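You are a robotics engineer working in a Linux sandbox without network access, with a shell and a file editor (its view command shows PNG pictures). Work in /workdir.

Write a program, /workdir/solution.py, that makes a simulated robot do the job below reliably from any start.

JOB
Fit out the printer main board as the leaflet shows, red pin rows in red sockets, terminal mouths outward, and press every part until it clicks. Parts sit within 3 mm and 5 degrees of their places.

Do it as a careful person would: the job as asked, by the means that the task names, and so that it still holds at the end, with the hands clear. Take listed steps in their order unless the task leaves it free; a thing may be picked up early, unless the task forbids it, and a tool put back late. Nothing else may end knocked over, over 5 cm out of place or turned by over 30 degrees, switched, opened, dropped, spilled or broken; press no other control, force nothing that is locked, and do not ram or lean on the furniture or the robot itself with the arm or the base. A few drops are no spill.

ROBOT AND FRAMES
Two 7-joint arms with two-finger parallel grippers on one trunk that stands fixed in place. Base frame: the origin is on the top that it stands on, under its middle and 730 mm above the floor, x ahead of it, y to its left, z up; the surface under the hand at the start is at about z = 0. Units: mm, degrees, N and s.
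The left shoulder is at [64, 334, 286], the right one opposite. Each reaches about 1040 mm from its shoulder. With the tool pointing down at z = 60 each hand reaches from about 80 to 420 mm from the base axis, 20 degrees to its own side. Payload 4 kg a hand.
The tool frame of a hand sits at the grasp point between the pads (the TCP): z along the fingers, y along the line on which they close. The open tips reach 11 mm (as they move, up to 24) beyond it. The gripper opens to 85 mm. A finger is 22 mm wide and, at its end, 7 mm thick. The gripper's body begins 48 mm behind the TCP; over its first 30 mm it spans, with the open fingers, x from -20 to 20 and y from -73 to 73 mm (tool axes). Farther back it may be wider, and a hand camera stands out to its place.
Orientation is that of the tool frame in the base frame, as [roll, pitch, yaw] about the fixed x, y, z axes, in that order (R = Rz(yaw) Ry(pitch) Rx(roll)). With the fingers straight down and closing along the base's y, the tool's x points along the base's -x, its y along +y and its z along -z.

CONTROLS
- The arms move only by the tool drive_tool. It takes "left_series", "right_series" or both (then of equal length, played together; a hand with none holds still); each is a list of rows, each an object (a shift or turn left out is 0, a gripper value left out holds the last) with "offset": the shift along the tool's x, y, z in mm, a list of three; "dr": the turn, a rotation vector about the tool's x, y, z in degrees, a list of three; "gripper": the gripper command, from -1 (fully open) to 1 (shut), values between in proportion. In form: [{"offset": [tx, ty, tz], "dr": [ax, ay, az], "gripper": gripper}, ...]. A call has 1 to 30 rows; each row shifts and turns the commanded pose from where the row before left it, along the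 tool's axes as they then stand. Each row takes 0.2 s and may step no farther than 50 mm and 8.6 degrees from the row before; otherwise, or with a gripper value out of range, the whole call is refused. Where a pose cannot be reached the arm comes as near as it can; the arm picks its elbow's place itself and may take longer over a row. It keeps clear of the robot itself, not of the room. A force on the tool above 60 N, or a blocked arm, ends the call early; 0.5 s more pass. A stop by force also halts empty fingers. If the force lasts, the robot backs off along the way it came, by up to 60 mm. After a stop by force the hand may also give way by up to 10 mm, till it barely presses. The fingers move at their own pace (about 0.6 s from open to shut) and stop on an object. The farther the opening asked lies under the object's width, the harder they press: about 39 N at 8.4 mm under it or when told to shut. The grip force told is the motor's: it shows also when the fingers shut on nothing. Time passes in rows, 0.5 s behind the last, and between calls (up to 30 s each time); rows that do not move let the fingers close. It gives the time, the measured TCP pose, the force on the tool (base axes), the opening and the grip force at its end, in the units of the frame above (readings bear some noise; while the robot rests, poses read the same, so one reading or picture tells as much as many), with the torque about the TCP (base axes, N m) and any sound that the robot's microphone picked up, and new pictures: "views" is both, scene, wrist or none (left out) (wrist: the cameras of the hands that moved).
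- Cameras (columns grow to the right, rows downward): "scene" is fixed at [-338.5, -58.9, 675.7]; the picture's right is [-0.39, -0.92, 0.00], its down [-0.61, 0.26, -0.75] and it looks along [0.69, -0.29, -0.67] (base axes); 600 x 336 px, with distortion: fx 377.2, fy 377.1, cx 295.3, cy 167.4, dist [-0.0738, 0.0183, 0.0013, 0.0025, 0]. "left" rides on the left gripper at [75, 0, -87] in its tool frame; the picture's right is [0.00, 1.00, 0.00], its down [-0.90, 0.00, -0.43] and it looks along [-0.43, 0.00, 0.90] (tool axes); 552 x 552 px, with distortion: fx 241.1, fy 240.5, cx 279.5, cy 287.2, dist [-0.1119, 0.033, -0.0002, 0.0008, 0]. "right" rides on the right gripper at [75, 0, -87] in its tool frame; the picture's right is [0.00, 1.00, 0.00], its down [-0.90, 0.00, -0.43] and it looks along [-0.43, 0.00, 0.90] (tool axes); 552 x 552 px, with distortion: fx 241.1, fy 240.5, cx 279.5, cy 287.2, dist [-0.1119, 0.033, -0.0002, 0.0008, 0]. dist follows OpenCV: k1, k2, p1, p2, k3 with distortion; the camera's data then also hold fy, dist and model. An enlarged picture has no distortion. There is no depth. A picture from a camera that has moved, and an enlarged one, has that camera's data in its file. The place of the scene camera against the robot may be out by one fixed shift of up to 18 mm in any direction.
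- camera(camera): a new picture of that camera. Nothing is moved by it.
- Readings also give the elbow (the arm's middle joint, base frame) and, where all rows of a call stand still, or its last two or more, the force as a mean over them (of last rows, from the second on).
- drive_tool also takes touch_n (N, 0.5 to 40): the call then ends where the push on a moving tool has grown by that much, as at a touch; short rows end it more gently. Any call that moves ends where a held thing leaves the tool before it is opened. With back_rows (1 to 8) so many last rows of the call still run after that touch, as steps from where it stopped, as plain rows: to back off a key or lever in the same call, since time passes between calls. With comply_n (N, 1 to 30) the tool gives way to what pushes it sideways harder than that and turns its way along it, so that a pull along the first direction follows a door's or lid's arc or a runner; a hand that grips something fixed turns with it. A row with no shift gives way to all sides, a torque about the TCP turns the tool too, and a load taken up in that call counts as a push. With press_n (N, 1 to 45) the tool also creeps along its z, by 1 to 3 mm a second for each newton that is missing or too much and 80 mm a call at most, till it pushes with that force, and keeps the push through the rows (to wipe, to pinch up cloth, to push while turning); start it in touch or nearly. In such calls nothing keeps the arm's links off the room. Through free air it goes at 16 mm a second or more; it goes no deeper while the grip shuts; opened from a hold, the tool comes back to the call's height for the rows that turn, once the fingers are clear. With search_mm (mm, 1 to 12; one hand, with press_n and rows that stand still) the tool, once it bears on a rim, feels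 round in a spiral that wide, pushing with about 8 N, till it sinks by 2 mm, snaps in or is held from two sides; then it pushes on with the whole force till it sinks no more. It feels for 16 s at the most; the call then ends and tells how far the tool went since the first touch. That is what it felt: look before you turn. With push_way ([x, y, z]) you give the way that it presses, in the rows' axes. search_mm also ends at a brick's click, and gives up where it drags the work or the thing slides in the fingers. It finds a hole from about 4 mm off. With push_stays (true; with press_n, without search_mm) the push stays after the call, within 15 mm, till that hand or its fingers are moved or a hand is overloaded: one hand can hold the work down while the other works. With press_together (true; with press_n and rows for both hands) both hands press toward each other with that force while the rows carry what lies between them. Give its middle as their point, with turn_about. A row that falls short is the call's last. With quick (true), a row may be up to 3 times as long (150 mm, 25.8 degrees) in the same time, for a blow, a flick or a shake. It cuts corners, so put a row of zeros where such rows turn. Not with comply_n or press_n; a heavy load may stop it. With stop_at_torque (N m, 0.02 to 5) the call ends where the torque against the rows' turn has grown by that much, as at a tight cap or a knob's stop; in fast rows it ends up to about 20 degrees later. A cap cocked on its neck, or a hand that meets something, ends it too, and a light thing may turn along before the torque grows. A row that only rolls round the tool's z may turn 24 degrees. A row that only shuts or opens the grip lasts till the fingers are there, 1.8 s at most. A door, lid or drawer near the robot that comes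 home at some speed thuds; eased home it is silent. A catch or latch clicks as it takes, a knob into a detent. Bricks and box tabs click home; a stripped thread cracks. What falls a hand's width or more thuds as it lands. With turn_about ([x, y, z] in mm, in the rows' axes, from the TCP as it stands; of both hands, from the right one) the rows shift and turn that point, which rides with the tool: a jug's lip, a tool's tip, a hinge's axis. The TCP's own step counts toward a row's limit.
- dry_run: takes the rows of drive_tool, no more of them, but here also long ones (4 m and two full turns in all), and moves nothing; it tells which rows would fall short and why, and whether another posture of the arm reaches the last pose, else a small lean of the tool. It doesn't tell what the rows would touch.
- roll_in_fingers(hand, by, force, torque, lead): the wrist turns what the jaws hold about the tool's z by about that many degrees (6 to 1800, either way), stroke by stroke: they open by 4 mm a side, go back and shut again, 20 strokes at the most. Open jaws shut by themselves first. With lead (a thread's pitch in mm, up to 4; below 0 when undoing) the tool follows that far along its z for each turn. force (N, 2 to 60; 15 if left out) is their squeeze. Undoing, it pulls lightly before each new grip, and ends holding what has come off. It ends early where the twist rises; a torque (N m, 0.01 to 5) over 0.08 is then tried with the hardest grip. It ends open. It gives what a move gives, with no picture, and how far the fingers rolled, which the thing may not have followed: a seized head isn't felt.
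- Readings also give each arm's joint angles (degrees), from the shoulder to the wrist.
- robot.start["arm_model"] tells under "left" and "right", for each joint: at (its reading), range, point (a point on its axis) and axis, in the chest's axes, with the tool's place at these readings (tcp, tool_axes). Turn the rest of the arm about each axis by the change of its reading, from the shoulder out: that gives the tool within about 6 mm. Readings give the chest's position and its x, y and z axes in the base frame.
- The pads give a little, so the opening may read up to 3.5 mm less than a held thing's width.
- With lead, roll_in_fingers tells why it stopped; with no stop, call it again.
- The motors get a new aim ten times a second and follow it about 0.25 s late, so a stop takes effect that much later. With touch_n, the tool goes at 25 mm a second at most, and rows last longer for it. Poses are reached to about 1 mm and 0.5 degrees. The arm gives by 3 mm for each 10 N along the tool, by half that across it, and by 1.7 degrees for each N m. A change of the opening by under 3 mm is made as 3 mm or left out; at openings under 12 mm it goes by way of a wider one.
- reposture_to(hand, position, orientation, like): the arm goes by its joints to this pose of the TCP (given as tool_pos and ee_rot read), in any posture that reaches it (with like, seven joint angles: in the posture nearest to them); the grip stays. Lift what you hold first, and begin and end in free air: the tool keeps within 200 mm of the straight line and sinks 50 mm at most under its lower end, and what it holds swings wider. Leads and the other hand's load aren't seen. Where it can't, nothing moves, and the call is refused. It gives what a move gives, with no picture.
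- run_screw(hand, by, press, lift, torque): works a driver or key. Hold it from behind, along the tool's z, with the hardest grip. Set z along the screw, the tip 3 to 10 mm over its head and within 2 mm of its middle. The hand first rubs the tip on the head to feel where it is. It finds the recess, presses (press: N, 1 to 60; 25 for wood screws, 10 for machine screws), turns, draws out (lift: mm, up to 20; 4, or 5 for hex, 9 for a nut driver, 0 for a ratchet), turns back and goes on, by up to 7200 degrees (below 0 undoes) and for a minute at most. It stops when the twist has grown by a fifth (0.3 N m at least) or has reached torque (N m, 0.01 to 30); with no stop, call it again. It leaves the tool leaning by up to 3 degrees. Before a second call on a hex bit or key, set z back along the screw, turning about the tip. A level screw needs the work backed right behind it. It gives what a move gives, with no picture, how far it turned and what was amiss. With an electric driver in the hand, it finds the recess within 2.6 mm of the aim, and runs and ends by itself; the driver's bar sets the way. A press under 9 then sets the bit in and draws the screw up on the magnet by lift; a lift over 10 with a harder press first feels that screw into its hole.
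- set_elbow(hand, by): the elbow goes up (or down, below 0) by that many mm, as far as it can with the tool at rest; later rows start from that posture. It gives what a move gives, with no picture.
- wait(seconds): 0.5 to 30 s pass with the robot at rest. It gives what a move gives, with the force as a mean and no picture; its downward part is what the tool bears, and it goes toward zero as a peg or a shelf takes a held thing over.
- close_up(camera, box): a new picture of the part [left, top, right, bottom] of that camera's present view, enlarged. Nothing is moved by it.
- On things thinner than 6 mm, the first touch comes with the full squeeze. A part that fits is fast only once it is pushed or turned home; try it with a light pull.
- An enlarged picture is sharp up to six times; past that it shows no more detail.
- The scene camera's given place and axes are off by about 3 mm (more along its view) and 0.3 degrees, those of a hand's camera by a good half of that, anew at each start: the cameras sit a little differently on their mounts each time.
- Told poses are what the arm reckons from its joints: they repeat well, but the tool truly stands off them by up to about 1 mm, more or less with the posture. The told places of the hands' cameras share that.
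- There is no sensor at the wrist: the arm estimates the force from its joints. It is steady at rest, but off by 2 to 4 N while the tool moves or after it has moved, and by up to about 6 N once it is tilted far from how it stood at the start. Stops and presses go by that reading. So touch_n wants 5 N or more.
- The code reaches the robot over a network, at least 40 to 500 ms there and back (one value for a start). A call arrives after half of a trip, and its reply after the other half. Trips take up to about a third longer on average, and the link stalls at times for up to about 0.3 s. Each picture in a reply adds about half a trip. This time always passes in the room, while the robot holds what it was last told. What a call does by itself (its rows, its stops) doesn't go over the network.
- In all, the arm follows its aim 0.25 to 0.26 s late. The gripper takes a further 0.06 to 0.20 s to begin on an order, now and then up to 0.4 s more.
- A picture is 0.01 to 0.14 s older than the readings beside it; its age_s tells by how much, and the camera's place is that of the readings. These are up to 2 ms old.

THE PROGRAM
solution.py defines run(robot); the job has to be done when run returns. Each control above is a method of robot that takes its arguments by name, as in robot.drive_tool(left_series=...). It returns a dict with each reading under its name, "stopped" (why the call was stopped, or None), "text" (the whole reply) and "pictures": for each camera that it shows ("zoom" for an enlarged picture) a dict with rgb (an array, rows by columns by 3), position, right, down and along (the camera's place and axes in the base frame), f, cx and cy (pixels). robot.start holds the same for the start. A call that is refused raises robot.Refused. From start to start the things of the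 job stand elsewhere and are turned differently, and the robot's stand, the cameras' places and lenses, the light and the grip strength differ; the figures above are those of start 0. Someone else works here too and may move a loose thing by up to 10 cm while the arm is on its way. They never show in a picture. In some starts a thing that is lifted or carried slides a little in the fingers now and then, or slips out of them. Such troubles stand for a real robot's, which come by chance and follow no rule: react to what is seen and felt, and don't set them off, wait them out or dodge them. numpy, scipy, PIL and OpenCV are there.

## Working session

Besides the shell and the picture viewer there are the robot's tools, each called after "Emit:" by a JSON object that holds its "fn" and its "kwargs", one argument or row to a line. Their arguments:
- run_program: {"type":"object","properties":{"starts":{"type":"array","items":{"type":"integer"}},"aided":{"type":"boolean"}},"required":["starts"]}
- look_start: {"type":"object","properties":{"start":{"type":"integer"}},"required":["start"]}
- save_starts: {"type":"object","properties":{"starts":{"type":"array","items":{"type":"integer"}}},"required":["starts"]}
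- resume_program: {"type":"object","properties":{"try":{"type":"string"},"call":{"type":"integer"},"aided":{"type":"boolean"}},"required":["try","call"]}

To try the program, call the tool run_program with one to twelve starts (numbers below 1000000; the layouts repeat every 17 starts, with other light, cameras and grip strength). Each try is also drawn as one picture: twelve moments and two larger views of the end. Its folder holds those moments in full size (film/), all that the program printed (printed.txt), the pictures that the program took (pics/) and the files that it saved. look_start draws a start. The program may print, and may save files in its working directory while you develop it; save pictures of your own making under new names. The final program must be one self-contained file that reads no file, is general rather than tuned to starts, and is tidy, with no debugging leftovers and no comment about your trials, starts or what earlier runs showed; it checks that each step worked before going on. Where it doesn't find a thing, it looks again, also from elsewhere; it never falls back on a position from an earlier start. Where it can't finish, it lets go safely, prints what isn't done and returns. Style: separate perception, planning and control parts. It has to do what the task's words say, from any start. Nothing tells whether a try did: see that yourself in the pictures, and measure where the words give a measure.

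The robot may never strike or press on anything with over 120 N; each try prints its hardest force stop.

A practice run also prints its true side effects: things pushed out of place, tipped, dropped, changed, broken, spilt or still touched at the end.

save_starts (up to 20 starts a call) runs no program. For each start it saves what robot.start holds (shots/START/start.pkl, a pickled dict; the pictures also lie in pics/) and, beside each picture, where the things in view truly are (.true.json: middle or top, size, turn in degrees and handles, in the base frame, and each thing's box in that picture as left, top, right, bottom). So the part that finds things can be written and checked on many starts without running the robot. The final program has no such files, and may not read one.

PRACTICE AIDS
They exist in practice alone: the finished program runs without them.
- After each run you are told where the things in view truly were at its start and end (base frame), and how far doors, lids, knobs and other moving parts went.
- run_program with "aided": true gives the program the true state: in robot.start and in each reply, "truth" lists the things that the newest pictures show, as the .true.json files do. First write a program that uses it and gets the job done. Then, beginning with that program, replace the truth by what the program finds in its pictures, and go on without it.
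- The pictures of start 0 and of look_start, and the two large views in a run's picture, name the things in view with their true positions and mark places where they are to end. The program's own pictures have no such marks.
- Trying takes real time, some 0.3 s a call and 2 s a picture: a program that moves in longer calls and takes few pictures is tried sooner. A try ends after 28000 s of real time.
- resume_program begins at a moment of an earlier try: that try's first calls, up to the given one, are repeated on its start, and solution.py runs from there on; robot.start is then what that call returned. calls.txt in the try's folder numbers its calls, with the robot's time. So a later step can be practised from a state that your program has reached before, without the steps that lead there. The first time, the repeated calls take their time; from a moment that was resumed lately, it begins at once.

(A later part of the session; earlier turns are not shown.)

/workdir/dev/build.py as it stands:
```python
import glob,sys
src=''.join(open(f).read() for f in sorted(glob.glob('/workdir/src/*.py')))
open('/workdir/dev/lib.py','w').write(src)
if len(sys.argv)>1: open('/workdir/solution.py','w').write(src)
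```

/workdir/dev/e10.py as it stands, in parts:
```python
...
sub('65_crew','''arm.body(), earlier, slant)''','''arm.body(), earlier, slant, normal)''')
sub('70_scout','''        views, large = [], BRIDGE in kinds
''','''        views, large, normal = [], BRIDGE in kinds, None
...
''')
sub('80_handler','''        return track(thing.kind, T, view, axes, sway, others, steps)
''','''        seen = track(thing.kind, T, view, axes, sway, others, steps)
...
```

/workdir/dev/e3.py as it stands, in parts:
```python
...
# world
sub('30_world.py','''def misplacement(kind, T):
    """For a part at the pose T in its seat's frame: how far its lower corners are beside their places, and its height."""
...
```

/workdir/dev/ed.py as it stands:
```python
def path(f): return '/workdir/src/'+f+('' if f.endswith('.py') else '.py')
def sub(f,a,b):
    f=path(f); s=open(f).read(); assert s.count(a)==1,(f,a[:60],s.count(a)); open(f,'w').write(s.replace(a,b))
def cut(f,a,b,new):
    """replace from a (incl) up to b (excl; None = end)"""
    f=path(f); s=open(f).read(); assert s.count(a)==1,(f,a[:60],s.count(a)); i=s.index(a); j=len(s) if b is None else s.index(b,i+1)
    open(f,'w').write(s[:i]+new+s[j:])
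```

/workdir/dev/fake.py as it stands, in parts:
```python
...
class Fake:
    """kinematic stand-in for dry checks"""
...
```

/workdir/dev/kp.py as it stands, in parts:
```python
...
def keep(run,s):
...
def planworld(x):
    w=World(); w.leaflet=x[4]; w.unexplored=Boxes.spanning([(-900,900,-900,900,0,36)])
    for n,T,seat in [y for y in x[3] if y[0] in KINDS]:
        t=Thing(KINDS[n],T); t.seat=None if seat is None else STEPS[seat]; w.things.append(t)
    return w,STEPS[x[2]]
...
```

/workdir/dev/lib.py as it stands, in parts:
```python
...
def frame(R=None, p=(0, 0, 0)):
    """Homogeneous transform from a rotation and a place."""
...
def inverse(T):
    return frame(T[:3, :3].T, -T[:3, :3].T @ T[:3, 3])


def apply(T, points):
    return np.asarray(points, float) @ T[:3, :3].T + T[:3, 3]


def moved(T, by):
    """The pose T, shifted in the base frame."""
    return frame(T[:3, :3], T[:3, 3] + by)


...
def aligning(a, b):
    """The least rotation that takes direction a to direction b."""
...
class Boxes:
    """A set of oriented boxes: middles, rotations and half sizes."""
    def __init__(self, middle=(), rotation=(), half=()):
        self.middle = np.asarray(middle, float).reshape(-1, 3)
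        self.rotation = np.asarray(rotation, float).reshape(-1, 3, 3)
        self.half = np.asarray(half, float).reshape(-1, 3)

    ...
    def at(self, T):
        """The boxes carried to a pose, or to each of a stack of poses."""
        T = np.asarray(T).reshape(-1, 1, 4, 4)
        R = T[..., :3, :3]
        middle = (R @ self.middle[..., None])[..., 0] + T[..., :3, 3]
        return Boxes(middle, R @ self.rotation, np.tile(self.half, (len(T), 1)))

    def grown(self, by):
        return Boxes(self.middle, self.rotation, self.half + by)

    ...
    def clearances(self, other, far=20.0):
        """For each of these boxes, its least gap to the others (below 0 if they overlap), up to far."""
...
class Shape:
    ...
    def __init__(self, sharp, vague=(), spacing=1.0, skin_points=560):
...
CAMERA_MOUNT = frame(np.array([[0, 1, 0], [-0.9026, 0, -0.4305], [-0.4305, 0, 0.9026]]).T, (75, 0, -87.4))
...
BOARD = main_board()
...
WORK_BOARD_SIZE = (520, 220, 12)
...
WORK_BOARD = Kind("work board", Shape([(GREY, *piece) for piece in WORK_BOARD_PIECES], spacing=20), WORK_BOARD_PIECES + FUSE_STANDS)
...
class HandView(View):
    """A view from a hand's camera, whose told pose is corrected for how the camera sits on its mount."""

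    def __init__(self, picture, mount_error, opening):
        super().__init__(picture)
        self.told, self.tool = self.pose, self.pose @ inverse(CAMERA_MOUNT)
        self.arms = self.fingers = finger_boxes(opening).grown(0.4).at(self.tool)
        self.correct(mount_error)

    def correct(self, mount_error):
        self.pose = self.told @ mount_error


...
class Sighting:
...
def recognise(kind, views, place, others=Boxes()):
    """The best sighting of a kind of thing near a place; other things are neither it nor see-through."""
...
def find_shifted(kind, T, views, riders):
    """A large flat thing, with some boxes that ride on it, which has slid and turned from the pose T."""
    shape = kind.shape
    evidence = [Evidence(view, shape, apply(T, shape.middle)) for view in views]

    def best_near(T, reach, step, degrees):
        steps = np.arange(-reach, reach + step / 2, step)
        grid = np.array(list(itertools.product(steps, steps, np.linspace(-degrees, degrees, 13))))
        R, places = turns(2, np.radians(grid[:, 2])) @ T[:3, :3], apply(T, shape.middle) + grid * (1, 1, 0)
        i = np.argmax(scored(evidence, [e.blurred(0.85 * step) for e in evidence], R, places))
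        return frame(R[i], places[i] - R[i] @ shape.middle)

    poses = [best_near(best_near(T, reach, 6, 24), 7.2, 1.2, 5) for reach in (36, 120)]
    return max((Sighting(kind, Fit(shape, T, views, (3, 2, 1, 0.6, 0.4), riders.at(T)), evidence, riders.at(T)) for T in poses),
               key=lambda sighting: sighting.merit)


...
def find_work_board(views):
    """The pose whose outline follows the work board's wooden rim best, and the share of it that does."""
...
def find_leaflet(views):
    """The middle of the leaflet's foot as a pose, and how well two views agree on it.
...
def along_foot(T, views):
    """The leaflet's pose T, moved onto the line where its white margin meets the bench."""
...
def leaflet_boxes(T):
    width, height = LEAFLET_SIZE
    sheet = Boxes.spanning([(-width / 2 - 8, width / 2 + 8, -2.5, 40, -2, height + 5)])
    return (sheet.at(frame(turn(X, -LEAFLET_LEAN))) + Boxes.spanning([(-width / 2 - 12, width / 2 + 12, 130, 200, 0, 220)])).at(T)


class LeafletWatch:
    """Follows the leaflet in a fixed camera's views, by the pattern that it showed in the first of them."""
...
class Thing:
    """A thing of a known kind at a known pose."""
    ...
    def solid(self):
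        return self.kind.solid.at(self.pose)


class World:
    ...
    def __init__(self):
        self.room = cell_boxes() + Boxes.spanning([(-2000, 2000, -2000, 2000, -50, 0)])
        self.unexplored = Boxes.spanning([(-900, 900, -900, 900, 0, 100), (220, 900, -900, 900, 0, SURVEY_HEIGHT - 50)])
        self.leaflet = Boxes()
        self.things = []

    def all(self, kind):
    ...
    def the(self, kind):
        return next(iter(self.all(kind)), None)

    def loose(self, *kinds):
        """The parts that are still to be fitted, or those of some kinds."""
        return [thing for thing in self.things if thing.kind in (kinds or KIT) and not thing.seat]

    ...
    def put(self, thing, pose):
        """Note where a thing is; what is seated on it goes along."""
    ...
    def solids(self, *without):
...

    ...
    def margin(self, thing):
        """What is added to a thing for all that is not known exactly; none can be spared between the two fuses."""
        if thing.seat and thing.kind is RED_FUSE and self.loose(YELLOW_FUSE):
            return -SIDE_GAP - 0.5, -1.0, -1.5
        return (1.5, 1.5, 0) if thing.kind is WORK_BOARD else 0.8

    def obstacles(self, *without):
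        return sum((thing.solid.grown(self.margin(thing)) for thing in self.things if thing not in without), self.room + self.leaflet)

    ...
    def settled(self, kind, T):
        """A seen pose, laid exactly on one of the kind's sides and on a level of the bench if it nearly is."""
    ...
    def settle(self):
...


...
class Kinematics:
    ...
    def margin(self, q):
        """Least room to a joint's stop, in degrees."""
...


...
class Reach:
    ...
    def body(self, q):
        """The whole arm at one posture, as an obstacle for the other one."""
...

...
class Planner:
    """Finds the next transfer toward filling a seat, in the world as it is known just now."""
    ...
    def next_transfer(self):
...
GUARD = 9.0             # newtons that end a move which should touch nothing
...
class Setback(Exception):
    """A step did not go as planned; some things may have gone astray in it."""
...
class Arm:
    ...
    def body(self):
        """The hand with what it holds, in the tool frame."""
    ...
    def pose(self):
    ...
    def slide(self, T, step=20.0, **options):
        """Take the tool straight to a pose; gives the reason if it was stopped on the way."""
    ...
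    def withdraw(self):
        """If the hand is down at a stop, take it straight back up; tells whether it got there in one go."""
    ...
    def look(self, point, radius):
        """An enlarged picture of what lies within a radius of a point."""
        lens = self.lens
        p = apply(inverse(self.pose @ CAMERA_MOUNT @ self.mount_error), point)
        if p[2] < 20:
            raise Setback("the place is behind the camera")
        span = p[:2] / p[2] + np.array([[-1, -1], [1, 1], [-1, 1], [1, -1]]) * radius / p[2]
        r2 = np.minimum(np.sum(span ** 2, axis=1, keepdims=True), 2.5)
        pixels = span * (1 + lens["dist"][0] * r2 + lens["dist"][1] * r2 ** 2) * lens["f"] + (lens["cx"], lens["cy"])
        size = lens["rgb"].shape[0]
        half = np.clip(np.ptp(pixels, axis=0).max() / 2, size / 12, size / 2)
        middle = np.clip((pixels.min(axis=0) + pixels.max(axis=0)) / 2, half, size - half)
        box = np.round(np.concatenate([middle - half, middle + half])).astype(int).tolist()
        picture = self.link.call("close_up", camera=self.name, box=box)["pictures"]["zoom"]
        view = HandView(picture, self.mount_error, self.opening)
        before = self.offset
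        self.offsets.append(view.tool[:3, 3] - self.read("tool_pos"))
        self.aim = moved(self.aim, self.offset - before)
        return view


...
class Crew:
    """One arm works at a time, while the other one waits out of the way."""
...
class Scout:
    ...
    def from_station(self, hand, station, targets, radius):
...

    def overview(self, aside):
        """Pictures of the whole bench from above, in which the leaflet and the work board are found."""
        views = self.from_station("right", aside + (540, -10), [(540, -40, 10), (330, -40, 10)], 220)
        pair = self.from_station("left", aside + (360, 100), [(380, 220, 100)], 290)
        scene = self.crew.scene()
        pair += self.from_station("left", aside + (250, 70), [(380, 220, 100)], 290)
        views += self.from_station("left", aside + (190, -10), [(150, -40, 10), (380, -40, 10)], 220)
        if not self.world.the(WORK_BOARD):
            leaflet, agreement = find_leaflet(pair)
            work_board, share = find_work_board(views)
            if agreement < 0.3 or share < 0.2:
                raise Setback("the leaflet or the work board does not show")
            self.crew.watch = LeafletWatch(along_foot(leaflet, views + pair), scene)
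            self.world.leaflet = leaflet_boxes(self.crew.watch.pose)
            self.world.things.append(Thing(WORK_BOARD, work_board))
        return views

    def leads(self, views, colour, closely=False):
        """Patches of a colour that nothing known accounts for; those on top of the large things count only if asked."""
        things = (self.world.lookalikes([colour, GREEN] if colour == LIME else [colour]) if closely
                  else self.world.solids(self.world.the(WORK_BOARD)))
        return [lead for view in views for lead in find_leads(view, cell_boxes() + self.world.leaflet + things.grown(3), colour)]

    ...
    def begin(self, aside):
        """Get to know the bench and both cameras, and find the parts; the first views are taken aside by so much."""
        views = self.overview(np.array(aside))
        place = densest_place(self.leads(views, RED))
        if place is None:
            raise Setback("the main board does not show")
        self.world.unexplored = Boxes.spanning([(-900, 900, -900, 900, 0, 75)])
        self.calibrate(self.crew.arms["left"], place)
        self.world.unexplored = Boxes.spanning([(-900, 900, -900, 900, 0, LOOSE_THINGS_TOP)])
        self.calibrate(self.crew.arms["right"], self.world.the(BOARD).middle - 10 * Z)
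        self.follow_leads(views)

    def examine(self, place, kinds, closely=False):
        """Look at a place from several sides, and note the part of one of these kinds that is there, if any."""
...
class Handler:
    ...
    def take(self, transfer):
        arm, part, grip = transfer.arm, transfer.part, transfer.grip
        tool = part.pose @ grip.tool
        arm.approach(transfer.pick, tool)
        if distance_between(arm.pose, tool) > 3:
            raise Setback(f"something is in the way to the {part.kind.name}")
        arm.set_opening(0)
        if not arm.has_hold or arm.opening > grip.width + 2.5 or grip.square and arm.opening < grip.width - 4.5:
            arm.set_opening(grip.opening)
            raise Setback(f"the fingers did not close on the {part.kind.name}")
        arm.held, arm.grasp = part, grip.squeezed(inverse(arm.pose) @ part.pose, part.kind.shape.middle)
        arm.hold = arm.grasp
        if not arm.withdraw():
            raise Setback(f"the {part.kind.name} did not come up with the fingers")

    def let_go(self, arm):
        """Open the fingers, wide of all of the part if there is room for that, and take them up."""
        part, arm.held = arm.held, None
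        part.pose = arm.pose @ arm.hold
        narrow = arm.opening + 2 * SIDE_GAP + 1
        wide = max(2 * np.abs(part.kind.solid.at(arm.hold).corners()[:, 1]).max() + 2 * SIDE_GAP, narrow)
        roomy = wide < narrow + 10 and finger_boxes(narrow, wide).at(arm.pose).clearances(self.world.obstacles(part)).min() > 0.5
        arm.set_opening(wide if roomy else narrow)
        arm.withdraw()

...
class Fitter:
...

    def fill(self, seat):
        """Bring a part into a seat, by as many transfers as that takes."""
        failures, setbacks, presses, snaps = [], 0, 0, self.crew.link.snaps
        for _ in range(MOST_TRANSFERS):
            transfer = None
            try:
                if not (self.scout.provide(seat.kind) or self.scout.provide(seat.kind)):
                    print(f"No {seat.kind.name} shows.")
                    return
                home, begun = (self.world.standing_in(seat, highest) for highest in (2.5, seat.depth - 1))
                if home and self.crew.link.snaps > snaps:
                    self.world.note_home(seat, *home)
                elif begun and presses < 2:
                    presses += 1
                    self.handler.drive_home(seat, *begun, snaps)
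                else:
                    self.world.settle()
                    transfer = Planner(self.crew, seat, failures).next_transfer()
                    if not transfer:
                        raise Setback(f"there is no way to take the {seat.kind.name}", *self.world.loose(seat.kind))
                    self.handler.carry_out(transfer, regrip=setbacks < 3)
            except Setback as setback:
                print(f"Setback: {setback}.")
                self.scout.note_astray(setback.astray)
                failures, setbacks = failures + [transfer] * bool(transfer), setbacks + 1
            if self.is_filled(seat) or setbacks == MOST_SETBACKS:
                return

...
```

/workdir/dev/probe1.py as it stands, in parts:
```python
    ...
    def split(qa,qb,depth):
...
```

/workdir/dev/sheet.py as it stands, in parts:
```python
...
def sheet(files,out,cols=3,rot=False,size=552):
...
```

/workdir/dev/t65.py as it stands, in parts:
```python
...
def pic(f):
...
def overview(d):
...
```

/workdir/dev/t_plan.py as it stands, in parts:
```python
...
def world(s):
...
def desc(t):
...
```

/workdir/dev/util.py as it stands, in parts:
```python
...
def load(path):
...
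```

View /workdir/dev/o.png

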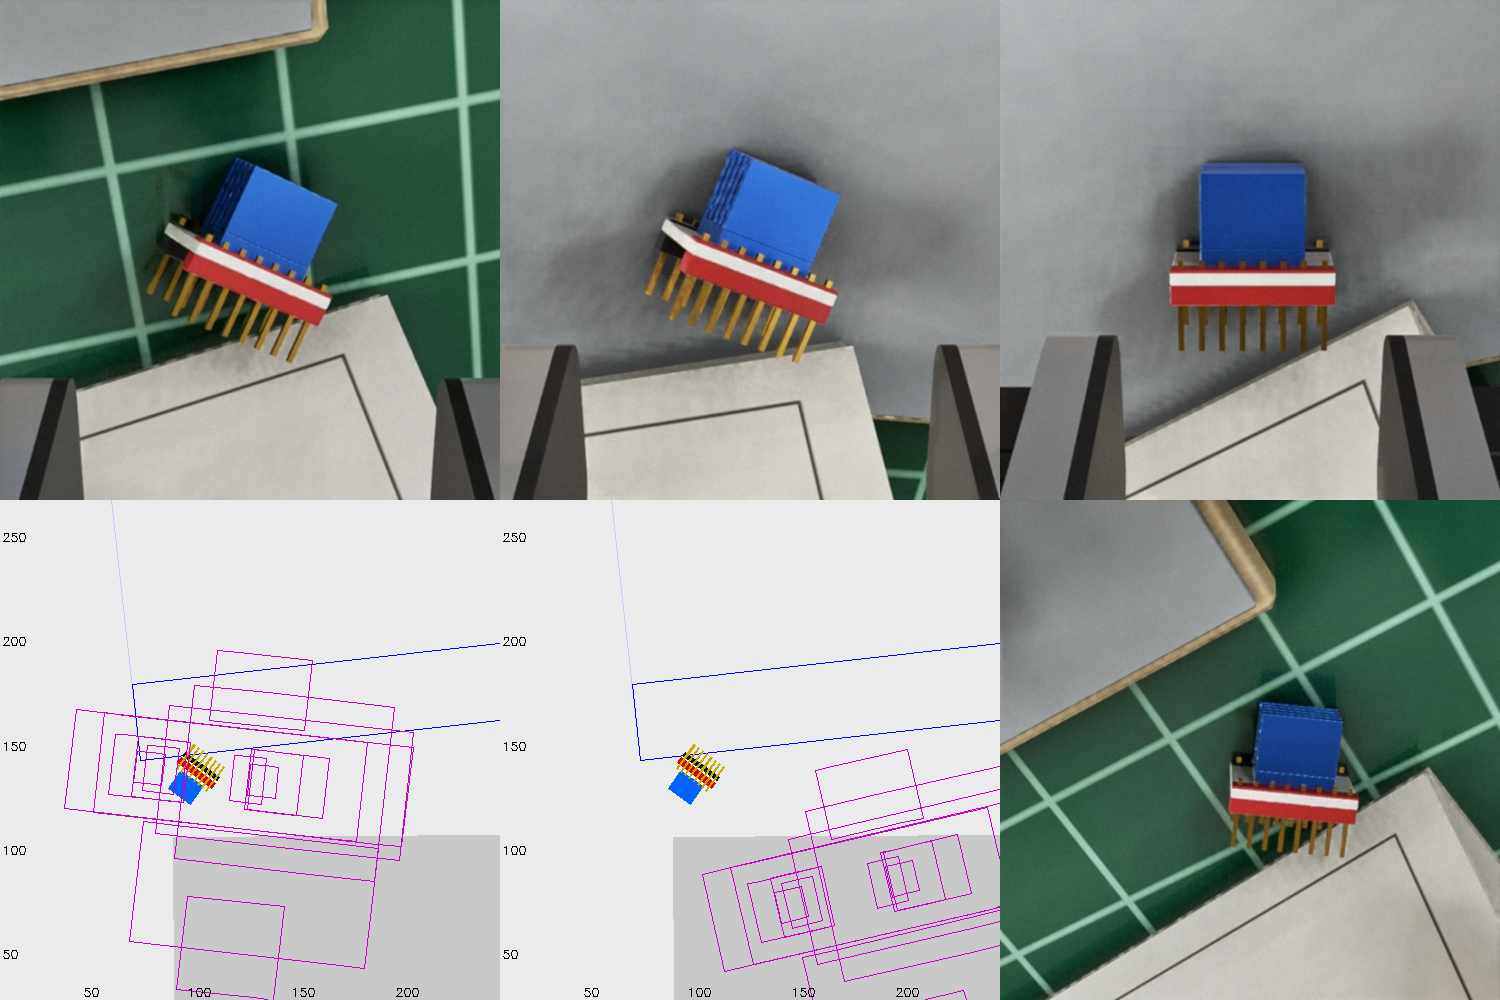

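```bash
cd /workdir/dev && export OMP_NUM_THREADS=1 && python3 tr.py 024 28 770 900 | grep -v "stops so far\|taken" | cut -c1-185 | head -50; echo; python3 tr.py 024 47 590 660 -a | grep -v "stops so far\|taken" | cut -c1-185 | head -70
```

```text
775 {'heard': 'snap'}
779 board m 0.67 s 0.41 [-0.1 0.21 -0.03] [-0.0 -0.0 -0.1] err [-0.77 -0.66 0.35] tilt 0/0 pre [-0.69 -0.43 0.38] tilt 0/0
779 orange terminal m 0.97 s 0.77 [-0.13 0.0 0.17] [0.1 0.2 0.5] err [-0.16 -0.44 0.75] tilt 0/0 pre [-0.24 -0.38 0.58] tilt 0/0
779 rel [-0.13 0.0 0.17] [0.1 0.2 0.5] aside 0.20
779 SEAT orange terminal True
780 PLAN fan bridge fan bridge t0 l w48 s0 -0>-0 board c2.6 [185. -71. 26.] 1s
784 fan bridge m 0.94 s 0.94 [0.32 -0.0 -0.04] [0.1 -0.1 0.1] err [0.28 -0.05 -0.06] tilt 0/0 pre [0.07 0.17 -0.01] tilt 0/0
792 board m 0.70 s 0.31 [-0.26 -0.5 -0.09] [0.4 -0.9 0.6] err [0.17 -0.69 0.25] tilt 1/0 pre [-0.77 -0.66 0.35] tilt 0/0
792 fan bridge m 0.90 s 0.86 [0.38 0.03 -3.65] [0.2 -0.0 0.1] err [-0.51 -0.69 0.83] tilt 0/0 pre [-0.25 -0.98 4.48] tilt 0/0
792 SETBACK the fan bridge has slid in the fingers
801 SETBACK the fan bridge has slid in the fingers
812 rec fan bridge 2 [167. -72. 16.] m 0.81 s 0.69 True err [0.3 -0.74 -0.7] tilt 5/0
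813 PLAN fan bridge fan bridge t5 l w48 s0 5>1 board c2.8 [185. -70. 25.] 1s
816 fan bridge m 0.86 s 0.71 [-0.53 -0.4 0.45] [1.6 1.1 -0.0] err [-0.36 -0.77 -0.22] tilt 4/0 pre [0.3 -0.74 -0.7] tilt 5/0
824 board m 0.73 s 0.33 [-0.36 -0.16 -0.06] [-0.2 0.9 -0.5] err [0.16 -0.61 0.19] tilt 0/0 pre [0.17 -0.69 0.25] tilt 1/0
824 fan bridge m 0.90 s 0.84 [-0.32 -0.12 -3.35] [-0.0 -0.2 0.0] err [0.67 -0.43 0.39] tilt 1/1 pre [0.41 -0.31 3.75] tilt 1/1
824 SETBACK the fan bridge has slid in the fingers
833 SETBACK the fan bridge has slid in the fingers
841 rec fan bridge 2 [201. -71. 16.] m 0.77 s 0.62 True err [0.1 -1.19 -1.35] tilt 1/0
842 PLAN fan bridge fan bridge t1 l w48 s15 15>15 board c3.9 [187. -71. 25.] 0s
846 fan bridge m 0.92 s 0.89 [0.65 -0.33 0.87] [-0.6 -0.4 0.0] err [-0.14 -0.55 -0.49] tilt 1/0 pre [0.1 -1.19 -1.35] tilt 1/0
852 board m 0.73 s 0.31 [0.77 -1.57 -0.14] [-0.2 -0.3 -0.0] err [0.81 0.86 0.05] tilt 0/0 pre [0.16 -0.61 0.19] tilt 0/0
852 fan bridge m 0.85 s 0.75 [0.44 0.01 0.34] [-0.2 0.0 -0.1] err [-0.4 0.15 0.73] tilt 0/1 pre [-0.08 -0.16 0.39] tilt 0/1
861 board m 0.68 s 0.34 [-0.42 -0.27 0.1] [-0.1 0.3 0.1] err [1.18 0.81 0.14] tilt 0/0 pre [0.81 0.86 0.05] tilt 0/0
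861 fan bridge m 0.85 s 0.75 [0.43 0.0 0.37] [-0.2 -0.2 -0.1] err [-0.64 -0.72 0.83] tilt 0/1 pre [-0.35 -1.02 0.47] tilt 0/1
865 Traceback (most recent call last):
865 File "/workdir/dev/go.py" line 49 in go
865 f.fill(seat); tr.say('SEAT',seat.kind.name,f.is_filled(seat))
865 ~~~~~~^^^^^^
865 File "/workdir/dev/lib.py" line 2900 in fill
865 self.handler.carry_out(transfer regrip=setbacks < 3)
865 ~~~~~~~~~~~~~~~~~~~~~~^^^^^^^^^^^^^^^^^^^^^^^^^^^^^^^
865 File "/workdir/dev/lib.py" line 2609 in carry_out
865 self.insert(transfer regrip)
865 ~~~~~~~~~~~^^^^^^^^^^^^^^^^^^
865 File "/workdir/dev/lib.py" line 2808 in insert
865 self.enter(transfer place regrip)
865 ~~~~~~~~~~^^^^^^^^^^^^^^^^^^^^^^^^^
865 File "/workdir/dev/lib.py" line 2796 in enter
865 arm.push(-way min(seat.entry + 3 * tries PUSH_IN_GRIP) 3)
865 ~~~~~~~~^^^^^^^^^^^^^^^^^^^^^^^^^^^^^^^^^^^^^^^^^^^^^^^^^^^^
865 File "/workdir/dev/lib.py" line 2267 in push
865 if self.slide(moved(self.aim np.clip((limit + 3 - force) / 3 1.5 5) * way + 0.25 * across @ (self.force - calm)) 2):
865 ~~~~~~~~~~^^^^^^^^^^^^^^^^^^^^^^^^^^^^^^^^^^^^^^^^^^^^^^^^^^^^^^^^^^^^^^^^^^^^^^^^^^^^^^^^^^^^^^^^^^^^^^^^^^^^^^^^^^
865 File "/workdir/dev/lib.py" line 2229 in slide
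865 stopped = self.drive(rows[first:first + 30] **options)
865 File "/workdir/dev/lib.py" line 2219 in drive
865 return self.link.call("drive_tool" **{f"{self.name}_series": rows} **options)["stopped"]
865 ~~~~~~~~~~~~~~^^^^^^^^^^^^^^^^^^^^^^^^^^^^^^^^^^^^^^^^^^^^^^^^^^^^^^^^^^
865 File "/workdir/dev/log.py" line 12 in call2

590 green terminal m 0.96 s 0.71 [0.19 -0.57 0.68] [-0.6 0.4 -1.4] err [0.14 0.6 0.44] tilt 1/4 pre [0.53 0.25 -0.24] tilt 0/4
591 t1393.9 r 1 rows [-0. 0. 0.09] T9 -> p[354. -243.2 79.9] F[2.8 -0.9 -0.9] gap 24.5
592 t1396.4 r 9 rows [24.04 0. 24.04] T9 -> p[354.4 -243.1 45.7] F[2.6 -1. -0.4] gap 24.5
593 t1398.7 r 14 rows [9.9 0. 9.9] T6 -> p[354.2 -243.1 40.6] F[1.9 -0.5 2.4] gap 24.5 TOUCH@8
594 t1399.8 r 1 rows [0 0 0] g[0.26] -> p[353.9 -243. 40.6] F[1.3 -0.3 1.5] gap 32.0
595 t1401.5 r 5 rows [-27.9 0. -27.9] -> p[354. -243.5 80.3] F[2. -1.2 -3.] gap 32.0
596 green terminal m 0.97 s 0.94 [-0.04 -0.34 0.17] [-1.0 -0.1 1.5] err [0.25 0.12 -0.33] tilt 1/0 pre [0.24 -0.04 -0.5] tilt 0/0
597 PLAN green terminal green terminal t0 r w24 s15 -15>-22 board c5.4 [404. 87. 23.] 1s
598 t1406.5 rp r -> p[351.2 -236.3 89.6] F[1.5 -1.7 -1.] gap 32.0
599 t1410.2 rp r -> p[404.5 -223.9 111.4] F[0.1 -0.4 -0.6] gap 32.0
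600 t1414.1 rp r -> p[344.9 -218.1 77.8] F[1. 0.8 0.4] gap 32.0
601 t1415.0 r 1 rows [0 0 0] g[0.29] -> p[345.1 -218. 77.8] F[1. 0.4 0.2] gap 32.0
602 green terminal m 0.95 s 0.91 [-0.15 1.14 0.13] [2.0 -0.0 -0.5] err [0.66 -0.56 -0.38] tilt 2/0 pre [0.25 0.12 -0.5] tilt 0/0
603 t1416.3 r 1 rows [0.13 0.24 0.04] T9 -> p[345. -217.9 78.2] F[0.1 0. -0.8] gap 32.0
604 t1418.6 r 8 rows [8.76 0. 28.69] T9 -> p[345.4 -218.4 48.] F[-0.6 -1.6 1.6] gap 32.0
605 t1419.8 r 1 rows [0 0 0] g[1.0] -> p[345.4 -218.4 47.9] F[-0.3 -1.6 1.8] gap 24.5
606 t1421.3 r 4 rows [-8.79 -0. -28.78] -> p[344.5 -218.3 78.1] F[1.1 -1.2 -1.6] gap 24.5
607 t1426.1 rp r -> p[250.6 -436.1 123.3] F[0.1 0.4 -1.8] gap 24.5
608 t1428.5 rp r -> p[205.2 -497.7 88.8] F[0.9 0.2 -2.3] gap 24.5
609 board m 0.84 s 0.62 [-0.44 0.23 0.05] [0.0 -0.0 0.0] err [1.09 -0.49 0.75] tilt 7/6 pre [1.29 -0.94 0.68] tilt 7/6
609 green terminal m 0.92 s 0.73 [-0.31 0.51 0.31] [0.2 0.4 0.5] err [0.34 0.33 0.41] tilt 6/4 pre [0.24 -0.16 0.06] tilt 6/4
610 t1430.0 r 1 rows [-0.12 0.47 0.6] T9 -> p[205.6 -496.5 88.7] F[0.4 -1.2 -0.7] gap 24.5
611 t1431.9 r 6 rows [5.48 0.15 20.38] T9 -> p[207.2 -494.9 67.4] F[0.4 -1. -1.1] gap 24.5
612 t1437.0 r 26 rows [6.73 0.18 25.01] T6 -> p[208.3 -494.1 47.9] F[1.3 -0.6 0.3] gap 24.5 TOUCH@22
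613 t1438.2 r 3 rows [1.3 0.03 4.83] -> p[208.3 -493.7 47.3] F[-2.1 -1.4 15.3] gap 24.5
614 t1439.5 r 3 rows [1.56 0.51 4.75] -> p[208.6 -493.5 46.4] F[1. -2.5 25.8] gap 24.5
614 {'heard': 'snap'}
615 t1440.8 r 3 rows [-2.08 -0.46 -8.18] -> p[208.6 -493.6 46.5] F[2. 0. 1.3] gap 24.5
616 t1441.9 r 1 rows [0 0 0] g[0.26] -> p[208.5 -493.6 46.4] F[1.9 -0.6 -0.5] gap 32.0
617 t1443.8 r 6 rows [-11.15 -0.3 -41.42] -> p[205.2 -497.1 89.2] F[0.5 -1.2 -1.6] gap 32.0
618 board m 0.66 s 0.13 FAIL [0.35 -0.21 -1.63] [-0.0 1.6 -0.9] err [0.92 0.78 5.11] tilt 7/0 pre [0.09 1.51 6.75] tilt 7/0
618 SETBACK the board is not where it was
618 SETBACK the board is not where it was
620 t1447.7 rp r -> p[235.6 -453.8 235.9] F[1.5 -1.2 -1.8] gap 32.0
622 t1450.7 rp r -> p[194.7 -491.3 204.5] F[0. -0.1 -0.8] gap 32.0
624 t1456.2 rp r -> p[259.3 -426.4 180.8] F[0.7 1.2 1.2] gap 32.0
625 SHIFTED m 0.66 s 0.32 err [-0.84 -1.44 4.46] tilt 6/0 pre err [0.09 1.51 6.75] tilt 7/0
627 t1467.5 rp r -> p[176.9 -625.2 206.6] F[2.2 -0.2 -2.9] gap 32.0
630 t1471.0 rp r -> p[244. -598.5 94.7] F[-0.3 0.6 1.] gap 32.0
632 t1479.8 rp r -> p[208.8 -486.5 119.] F[3. 1.1 0.4] gap 32.0
633 rec green terminal 2 [497. -193. 22.] m 0.70 s 0.29 True err [-9.29 7.31 -1.58] tilt 60/0
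634 t1488.7 rp r -> p[206.6 -477.6 117.8] F[-0.9 -1.4 -1.3] gap 32.0
635 rec green terminal 3 [485. -197. 20.] m 0.65 s 0.32 True err [-20.05 15.11 -6.87] tilt 3/0
636 t1502.0 rp r -> p[229.8 -669.5 339.7] F[-1.1 0.8 -2.3] gap 32.0
637 t1504.7 rp l -> p[264.1 43.7 321.6] F[-0.9 2.5 0.] gap 26.0
638 t1509.5 rp l -> p[233.7 -6.3 290.2] F[0.5 1.3 1.1] gap 26.0
639 t1518.2 rp l -> p[190.6 -478.7 113.] F[-0.3 1.8 -1.4] gap 26.0
640 rec green terminal 4 [472. -199. 15.] m 0.56 s 0.12 True err [-12.63 12.25 0.18] tilt 46/0
642 t1532.1 rp l -> p[276.7 -258.1 198.7] F[0.8 2.3 -1.7] gap 26.0
645 t1537.1 rp l -> p[340.7 -445.3 169.7] F[-2.5 4. 0.1] gap 26.0
648 t1540.9 rp l -> p[155.7 -137.2 199.2] F[0.1 0.6 -1.5] gap 26.0
651 t1549.0 rp l -> p[222.7 -62.1 90.5] F[0.5 0.8 -0.8] gap 26.0
653 t1558.3 rp l -> p[98.1 -99.1 99.7] F[0. 1.8 -0.3] gap 26.0
654 t1560.1 rp l -> p[58.5 -77. 102.1] F[-0.1 1. -0.9] gap 26.0
655 rec green terminal 2 [68. 37. 16.] m 0.21 s 0.11 True err [-94.05 332.55 -6.54] tilt 65/90
657 t1563.7 rp l -> p[58.2 -76.2 119.4] F[0.1 0.8 0.] gap 26.0
658 t1570.9 rp l -> p[164. -103.3 119.6] F[0.8 0.5 -1.6] gap 26.0
659 t1572.7 rp l -> p[179.1 -106.6 89.9] F[1.2 1.4 -0.9] gap 26.0
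```

```bash
cd /workdir/dev && export OMP_NUM_THREADS=1 && cat > seats.py <<'E'
"""per try: for each seat the number of transfers / pictures of the carrier, snaps heard, setbacks"""
import sys,glob,re
for d in sorted(glob.glob('/workdir/runs/*%s_start*'%sys.argv[1])):
    out=[]; t=c=s=b=0; calls=0
    for l in open(d+'/trace.txt'):
        m=re.match(r'(\d+) t([\d.]+) r(\d+)',l)
        if m: calls,ts,tr=m.groups()
        if '# PLAN' in l: t+=1; isfan='PLAN fan fan t' in l
        if '# track main board' in l or ('# track fan bridge' in l and isfan): c+=1
        if "'heard'" in l and 'snap' in l: s+=1
        if '# SETBACK' in l: b+=1
        if '# SEAT' in l:
            out.append('%s%d/%d%s%s%s'%(l.split()[2][0] if 'bridge' not in l else 'B',t,c,'' if s==1 else '(snap%d)'%s,'!'*b,'' if 'True' in l else ' FAIL')); t=c=s=b=0
    print(d.split('/')[-1][4:],calls,ts,tr,' '.join(out),('..%d/%d'%(t,c)+'!'*b) if t else '')
E
python3 seats.py 024; python3 seats.py 023; python3 tr.py 024 28 784 792 -a | cut -c1-150;  python3 tr.py 024 28 852 865 -a | cut -c1-150
```

```text
start1 99 226.2 1214 s3/3!! r1/2 
start23 616 1516.8 6188 s1/2 s2/2 s2/2 s2/2 s3/2 r1/3 r2/2 y3/2!! g2/2 o2/2 B1/2 f1/2 
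start25 637 1560.6 6050 s2/2 s2/2 s2/2 s3/2 s3/3 r1/2 r2/2 y2/2 g2/2 o3/2 B1/2 f1/2 
start26 682 1470.0 5938 s3/2 s3/2 s4/3!! s3/2 s4/2 r1/2 r1/2 y2/2 g2/2 o2/2 B1/3 f1/2 
start27 685 1428.8 5740 s2/2 s2/2 s3/2 s3/2 s3/2 r2/3 r2/2 y1/2 g2/3 o4/2!! B1/3 f1/2 
start28 873 1811.4 6868 s2/2 s2/2 s7/2!!!! s3/2 s3/2 r1/2 r2/3 y3/2 g3/2 o3/2!! ..3/4!!!!
start29 608 1264.4 5018 s1/2 s2/2 s3/2 s3/2 s3/3 r1/2 r2/2 y1/2 g2/2 o3/2 B1/2 f1/2 
start32 717 1601.0 6293 s2/2 s2/2 s2/2 s2/2 s3/2 r1/2 r7/2! y1/2 g3/2 o3/2 B1/2 f1/2 
start45 657 1579.4 6332 s2/2 s2/2 s2/2 s3/2 s3/2 r1/2 r2/2 y3/2 g3/2 o2/2 B1/2 f1/3 
start47 783 1839.5 6819 s2/2 s2/2 s4/2! s4/2 s4/2 r2/2 r2/2 y2/2 ..3/3!!!!
start49 506 1149.6 4618 s2/2 s2/2 s2/2 s3/2!! s3/2 r1/2 r12/0(snap0)!!!!!!!!!!!! FAIL 
start50 768 1684.7 6480 s2/2 s2/2 s3/2 s3/2 s3/2 r1/2 r2/2 y2/2 g2/2 o4/6(snap0)!! B2/2 f1/3 
start17 526 1243.3 3751 s1/2 s1/2 s2/2 s3/2 s3/2 r1/2 r1/2 y2/2 g2/2 o2/2 B1/2 f1/2 
start18 888 1937.0 5930 s2/2 s4/2 s3/2 s3/2 s3/2 r1/2 r11/4!!!!!!!!! y2/2! g3/2!! o2/2 B2/8!! f1/2 
start19 641 1645.4 4792 s1/2 s2/2 s3/2 s5/2! s3/2 r1/2 r2/2 y2/2 g3/2 o2/2 B1/2 f2/2 
start20 641 1440.8 4267 s1/4 s3/2 s3/2 s3/2 s3/2 r1/2 r3/2 y3/2 g2/2 o2/2 B1/2 f1/2 
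start21 719 1784.8 5052 s3/2!!!! s3/2 s3/2 s4/2!!!! s4/2 r1/2 r4/2!!! y1/2 g2/2 o3/2 B1/2 f1/2 
start22 603 1405.1 4147 s2/2 s2/2 s3/2!! s3/2!! s4/2! r1/3 r1/2 y1/2 g2/2 o2/2 B1/2 f1/2 
start24 709 1754.9 4990 s2/2 s2/2 s5/2!! s4/2!! s3/2 r1/2 r2/2 y1/2 g3/2 o4/2!!!! B1/2 f1/2 
start28 780 1850.3 5236 s2/2 s3/2 s3/2 s2/2 s3/2!! r1/2 r3/2!! y16/0(snap0)!! FAIL g3/2 o3/2!! B1/2 f1/2 
start30 846 1978.0 5663 s3/4!!!!! s2/2 s3/2 s6/2!! s4/2 r2/4!! r2/2 y2/2 g2/2 o3/3 B2/2 f2/2!! 
start31 604 1331.5 3955 s2/2 s2/2 s2/2 s3/2 s3/2 r1/2 r2/2!! y2/2 g2/2 o2/2 B2/2!! f1/2 
start32 668 1632.1 4674 s2/2 s2/2 s2/2 s2/2 s3/2 r1/2 r8/0(snap0)!!!!!!!! FAIL y1/2 g3/2 o3/2 B1/2 f1/2 
start33 1419 3436.7 10015 s2/2 s2/2 s6/2!! s3/2 s0/0(snap0)!!!!!!!! FAIL r1/3 r2/2 y2/2 g5/2!!!! o10/7!!!!!!!!!! ..2/0
784 fan bridge m 0.94 s 0.94 [0.32 -0.0 -0.04] [0.1 -0.1 0.1] err [0.28 -0.05 -0.06] tilt 0/0 pre [0.07 0.17 -0.01] tilt 0/0
785 t1642.0 l 1 rows [-0.36 0. 0.05] T9 -> p[81.6 -180.1 71.4] F[-2.2 0.7 0.4] gap 53.6
786 t1644.2 l 8 rows [0.06 -0.04 30.] T9 -> p[82. -180.8 41.7] F[-0.6 0.5 0.7] gap 53.6
787 t1645.9 l 1 rows [0 0 0] g[1.0] -> p[82.4 -180.7 42.4] F[-1.8 0.5 -0.2] gap 48.1
788 t1647.3 l 4 rows [-0.06 0.04 -30.04] -> p[82.5 -180.9 72.9] F[-1.8 -0.1 0.3] gap 48.1
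789 t1648.4 rp l -> p[81.8 -181. 120.8] F[-0.5 -0.6 -0.2] gap 48.1
790 t1651.2 rp l -> p[170.1 -140.2 114.8] F[-2.1 2.3 0.3] gap 46.6
791 t1658.0 rp l -> p[262. -216.3 106.] F[-1.1 0.6 -0.3] gap 46.6
792 board m 0.70 s 0.31 [-0.26 -0.5 -0.09] [0.4 -0.9 0.6] err [0.17 -0.69 0.25] tilt 1/0 pre [-0.77 -0.66 0.35] tilt 0/0
792 fan bridge m 0.90 s 0.86 [0.38 0.03 -3.65] [0.2 -0.0 0.1] err [-0.51 -0.69 0.83] tilt 0/0 pre [-0.25 -0.98 4.48] tilt 0/0
792 SETBACK the fan bridge has slid in the fingers
852 board m 0.73 s 0.31 [0.77 -1.57 -0.14] [-0.2 -0.3 -0.0] err [0.81 0.86 0.05] tilt 0/0 pre [0.16 -0.61 0.19] tilt 0/0
852 fan bridge m 0.85 s 0.75 [0.44 0.01 0.34] [-0.2 0.0 -0.1] err [-0.4 0.15 0.73] tilt 0/1 pre [-0.08 -0.16 0.39] tilt 0/1
853 t1771.4 l 1 rows [0.01 -1.44 0.01] T9 -> p[261.9 -211.5 107.2] F[-2.2 -0.7 2.] gap 48.1
854 t1772.7 l 3 rows [-2.02 -0. 7.74] T9 -> p[261.9 -211.5 98.8] F[-2.4 1.5 0.7] gap 48.1
855 t1777.1 l 30 rows [-7.32 -0.01 28.06] T6 -> p[262. -212.5 87.3] F[-1.9 1.4 2.4] gap 48.1 TOUCH@19
856 t1778.2 l 3 rows [-1.14 -0. 4.39] -> p[261.8 -212.5 87.1] F[-1.9 2.8 7.5] gap 48.1
857 t1779.2 l 2 rows [-0.96 -0.24 2.68] -> p[261.8 -212.5 87.1] F[-1.8 3.1 11.8] gap 48.1
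858 t1780.0 l 1 rows [-0.66 -0.31 1.38] -> p[261.8 -212.5 87.1] F[-3.2 3.6 13.6] gap 48.1
859 t1781.2 l 3 rows [3.32 1.14 -8.09] -> p[261.7 -212.5 87.1] F[-1.7 0.8 1.5] gap 48.1
860 t1782.3 l 3 rows [5.12 0.01 -19.63] -> p[261.6 -212.9 107.3] F[-1.6 0.6 1.] gap 48.1
861 board m 0.68 s 0.34 [-0.42 -0.27 0.1] [-0.1 0.3 0.1] err [1.18 0.81 0.14] tilt 0/0 pre [0.81 0.86 0.05] tilt 0/0
861 fan bridge m 0.85 s 0.75 [0.43 0.0 0.37] [-0.2 -0.2 -0.1] err [-0.64 -0.72 0.83] tilt 0/1 pre [-0.35 -1.02 0.47] tilt 0/1
862 t1783.8 l 1 rows [-0.52 -0.73 -0.16] T9 -> p[262.7 -211.5 106.9] F[-2.4 0.4 0.6] gap 48.1
863 t1785.0 l 3 rows [-2.08 0.01 7.72] T9 -> p[262.2 -212.1 99.] F[-1. 1.3 1.4] gap 48.1
864 t1789.2 l 30 rows [-7.55 0.05 28.] T6 -> p[261.3 -212.1 86.5] F[-2.2 0.4 0.6] gap 48.1 TOUCH@18
865 t1790.4 l 3 rows [-1.3 0.01 4.83] -> p[261.2 -211.5 84.5] F[-4.2 1.8 4.7] gap 48.1
865 Traceback (most recent call last):
865 File "/workdir/dev/go.py" line 49 in go
865 f.fill(seat); tr.say('SEAT',seat.kind.name,f.is_filled(seat))
865 ~~~~~~^^^^^^
865 File "/workdir/dev/lib.py" line 2900 in fill
865 self.handler.carry_out(transfer regrip=setbacks < 3)
865 ~~~~~~~~~~~~~~~~~~~~~~^^^^^^^^^^^^^^^^^^^^^^^^^^^^^^^
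865 File "/workdir/dev/lib.py" line 2609 in carry_out
865 self.insert(transfer regrip)
865 ~~~~~~~~~~~^^^^^^^^^^^^^^^^^^
865 File "/workdir/dev/lib.py" line 2808 in insert
865 self.enter(transfer place regrip)
865 ~~~~~~~~~~^^^^^^^^^^^^^^^^^^^^^^^^^
865 File "/workdir/dev/lib.py" line 2796 in enter
865 arm.push(-way min(seat.entry + 3 * tries PUSH_IN_GRIP) 3)
865 ~~~~~~~~^^^^^^^^^^^^^^^^^^^^^^^^^^^^^^^^^^^^^^^^^^^^^^^^^^^^
865 File "/workdir/dev/lib.py" line 2267 in push
865 if self.slide(moved(self.aim np.clip((limit + 3 - force) / 3 1.5 5) * way + 0.25 * across @ (self.force - calm)) 2):
865 ~~~~~~~~~~^^^^^^^^^^^^^^^^^^^^^^^^^^^^^^^^^^^^^^^^^^^^^^^^^^^^^^^^^^^^^^^^^^^^^^^^^^^^^^^^^^^^^^^^^^^^^^^^^^^^^^^^^^
865 File "/workdir/dev/lib.py" line 2229 in slide
865 stopped = self.drive(rows[first:first + 30] **options)
865 File "/workdir/dev/lib.py" line 2219 in drive
865 return self.link.call("drive_tool" **{f"{self.name}_series": rows} **options)["stopped"]
865 ~~~~~~~~~~~~~~^^^^^^^^^^^^^^^^^^^^^^^^^^^^^^^^^^^^^^^^^^^^^^^^^^^^^^^^^^
865 File "/workdir/dev/log.py" line 12 in call2
865 r=call(c,**k); s.n+=1
865 File "/workdir/dev/log.py" line 28 in call2
865 if time.time()-s.t0>s.limit: s.limit=1e9; raise TimeoutError('real time limit')
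865 ^^^^^^^^^^^^^^^^^^^^^^^^^^^^^^^^^^^^^
865TimeoutError: real time limit
865
```

```bash
cd /workdir/dev && export OMP_NUM_THREADS=1 && cat > e11.py <<'E'
from ed import *
# fixtures are fitted again once the cameras are calibrated
cut('70_scout','    def overview(self, aside):','    def leads(self','''    def overview(self, aside):
        """Four pictures of the whole bench from above, a pair of the leaflet, and one of the scene."""
        views = self.from_station("right", aside + (540, -10), [(540, -40, 10), (330, -40, 10)], 220)
        pair = self.from_station("left", aside + (360, 100), [(380, 220, 100)], 290)
        scene = self.crew.scene()
        pair += self.from_station("left", aside + (250, 70), [(380, 220, 100)], 290)
        views += self.from_station("left", aside + (190, -10), [(150, -40, 10), (380, -40, 10)], 220)
        return views, pair, scene

    def find_fixtures(self, views, pair, scene):
        """Find the leaflet and the work board in an overview, with the cameras as they are known by now."""
        for view in views + pair:
            view.correct(self.crew.arms[view.hand].mount_error)
        leaflet, agreement = find_leaflet(pair)
        work_board, share = find_work_board(views)
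        if agreement < 0.3 or share < 0.2:
            raise Setback("the leaflet or the work board does not show")
        self.crew.watch = LeafletWatch(along_foot(leaflet, views + pair), scene)
        self.world.leaflet = leaflet_boxes(self.crew.watch.pose)
        self.world.put(self.world.the(WORK_BOARD) or Thing(WORK_BOARD, work_board), work_board)

''')
sub('70_scout','''        views = self.overview(np.array(aside))
''','''        views, pair, scene = self.overview(np.array(aside))
        self.find_fixtures(views, pair, scene)
''')
sub('70_scout','''self.world.the(BOARD).middle - 10 * Z)
''','''self.world.the(BOARD).middle - 10 * Z)
        self.find_fixtures(views, pair, scene)
        self.world.put(self.world.the(BOARD), self.world.settled(BOARD, self.world.the(BOARD).pose))
''') if 0 else sub('70_scout','''self.world.the(BOARD).middle - 10 * Z)
''','''self.world.the(BOARD).middle - 10 * Z)
        self.find_fixtures(views, pair, scene)
''')
sub('20_view','''    def __init__(self, picture, mount_error, opening):
        super().__init__(picture)
        self.told, self.tool = self.pose, self.pose @ inverse(CAMERA_MOUNT)
''','''    def __init__(self, picture, mount_error, opening, hand=None):
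        super().__init__(picture)
        self.hand, self.told, self.tool = hand, self.pose, self.pose @ inverse(CAMERA_MOUNT)
''')
sub('60_arm','HandView(picture, self.mount_error, self.opening)','HandView(picture, self.mount_error, self.opening, self.name)')
# leeway
sub('30_world','''        self.leaflet = Boxes()
''','''        self.leaflet = Boxes()
        self.leeway = 0.0           # by which the margins of the leaflet and the work board are cut, if there is no other way
''')
sub('30_world','''(1.5, 1.5, 0) if thing.kind is WORK_BOARD else 0.8''','''(1.5 - self.leeway, 1.5 - self.leeway, 0) if thing.kind is WORK_BOARD else 0.8''')
sub('30_world','''        return sum((thing.solid.grown(self.margin(thing)) for thing in self.things if thing not in without), self.room + self.leaflet)''',
'''        fixed = self.room + self.leaflet.grown(-self.leeway)
        return sum((thing.solid.grown(self.margin(thing)) for thing in self.things if thing not in without), fixed)''')
sub('90_job','''                    self.world.settle()
                    transfer = Planner(self.crew, seat, failures).next_transfer()
                    if not transfer:
                        raise Setback(f"there is no way to take the {seat.kind.name}", *self.world.loose(seat.kind))
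''','''                    transfer = self.plan(seat, failures)
''')
sub('90_job','''    def fill(self, seat):''','''    def plan(self, seat, failures):
        """The next transfer toward filling a seat, with the widest margins that allow one."""
        self.world.settle()
        for leeway in (0.0, 1.5, 3.0):
            self.world.leeway = leeway
            transfer = Planner(self.crew, seat, failures).next_transfer()
            if transfer:
                return transfer
        raise Setback(f"there is no way to take the {seat.kind.name}", *self.world.loose(seat.kind))

    def fill(self, seat):''')
# draw out
sub('80_handler','''        arm.hold = arm.grasp
        if not arm.withdraw():''','''        arm.hold = arm.grasp
        self.draw_out(arm)
        if not arm.withdraw():''')
sub('80_handler','''    def let_go(self, arm):''','''    def draw_out(self, arm):
        """Draw a part that was taken at the leaflet's foot away from there, as its pins may be caught under the sheet."""
        if arm.held.solid.clearances(self.world.leaflet).min() < 0:
            away = -self.world.leaflet.rotation[-1, :, 1]
            poses = (moved(arm.aim, length * away + 0.7 * Z) for length in (10, 7, 4))
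            free = next((T for T in poses if arm.body().at(T).clearances(self.world.solids(arm.held)).min() > 1), None)
            if free is not None:
                arm.slide(free, 2, touch_n=GUARD)

    def let_go(self, arm):''')
# board found again
sub('27_find','''    """A large flat thing, with some boxes that ride on it, which has slid and turned from the pose T."""''',
'''    """A large flat thing, with some boxes that ride on it, which has slid and turned from the pose T, maybe onto another level."""''')
sub('27_find','''    poses = [best_near(best_near(T, reach, 6, 24), 7.2, 1.2, 5) for reach in (36, 120)]
''','''    starts = [T] + [frame(aligning(T[:3, 2], Z) @ T[:3, :3], (*T[:2, 3], level)) for level in (0, WORK_BOARD_SIZE[2])]
    poses = [best_near(best_near(start, reach, 6, 24), 7.2, 1.2, 5) for start in starts for reach in (36, 120)]
''')
E
python3 e11.py && cd .. && python3 dev/build.py && cd dev && cat > t67.py <<'E'
from t65 import *
def views_at(run,s,calls):
    d=glob.glob(f'/workdir/runs/{run}_start{s}')[0]; K=keep(run,s); errs={}
    lines=[l for l in open(d+'/trace.txt') if re.match(r'\d+ t\S+ r\d+ close_up',l)]; fs=sorted(glob.glob(d+'/pics/*_zoom.json'),key=lambda f:int(os.path.basename(f).split('_')[0]))
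    hand={int(l.split()[0]):l.split()[4] for l in lines}; gap={int(l.split()[0]):float(l.split('gap')[1]) for l in lines}; file=dict(zip(hand,fs))
    for x in K:
        if x[1]=='track': errs[hand[x[0]]]=inverse(x[4].told)@x[4].pose
    return [HandView(pic(file[n]),errs[hand[n]],gap[n]) for n in [n for n in hand if n<=calls][-3:]],K
if __name__=='__main__':
  for s in (47,26,1):
    n=[int(l.split()[0]) for l in os.popen(f'python3 tr.py 024 {s} -b') if 'SHIFTED' in l][0]
    vs,K=views_at('024',s,n); w=planworld([x for x in K if x[1]=='plan' and x[0]<n][-1])[0]; b=w.the(BOARD)
    riders=sum((t.solid for t in w.things if t.seat),Boxes()).at(inverse(b.pose))
    t0=time.time(); r=find_shifted(BOARD,b.pose,vs,riders); t1=time.time(); r2=recognise(BOARD,vs,b.middle)
    for r in (r,r2): print(s,n,'m %.2f s %.2f merit %.0f'%(r.match,r.support,r.merit),apply(r.pose,BOARD.shape.middle),'tilt %.1f'%np.degrees(np.arccos(r.pose[2,2])),'%.0f %.0f'%(t1-t0,time.time()-t1))
E
sed -i '1a import time' t67.py; python3 t67.py
cat > t68.py <<'E'
from top import *
from kp import planworld
for f in ('pl_49_395.pkl','pl_32_383.pkl'):
  for lee in (0,1.5,3):
    w,seat=planworld(pickle.load(open(f,'rb'))); c=Crew(Fake(15),w); w.leeway=lee; t=Planner(c,seat).next_transfer(); print(f,lee,t and desc(t))
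E
python3 t68.py
```

```text
47 625 m 0.69 s 0.44 merit 6666 [ 234.57 -453.88   26.86] tilt 0.3 9 21
47 625 m 0.59 s 0.35 merit 2264 [ 234.52 -453.87   26.9 ] tilt 0.4 9 21
26 291 m 0.82 s 0.48 merit 15038 [ 277.42 -235.93   38.72] tilt 0.7 8 18
26 291 m 0.79 s 0.45 merit 12732 [ 277.38 -235.9    38.97] tilt 0.9 8 18
1 47 m 0.76 s 0.53 merit 13640 [ 262.48 -247.77   38.4 ] tilt 0.8 10 20
1 47 m 0.76 s 0.53 merit 13623 [ 262.49 -247.77   38.4 ] tilt 0.8 10 20
pl_49_395.pkl 0 None
pl_49_395.pkl 1.5 t87 l DRAG 8mm 30deg w0 s92 32>32 [443 117] c73.5
pl_49_395.pkl 3 t87 l DRAG 7mm 30deg w0 s90 20>20 [453 117] c71.7
pl_32_383.pkl 0 t87 l DRAG 5mm 30deg w0 s92 32>32 [453 116] c73.4
pl_32_383.pkl 1.5 t87 l DRAG 1mm 30deg w0 s90 -20>-20 [448 115] c72.1
pl_32_383.pkl 3 t87 l DRAG 4mm 30deg w0 s94 -12>-12 [449 114] c71.1
```

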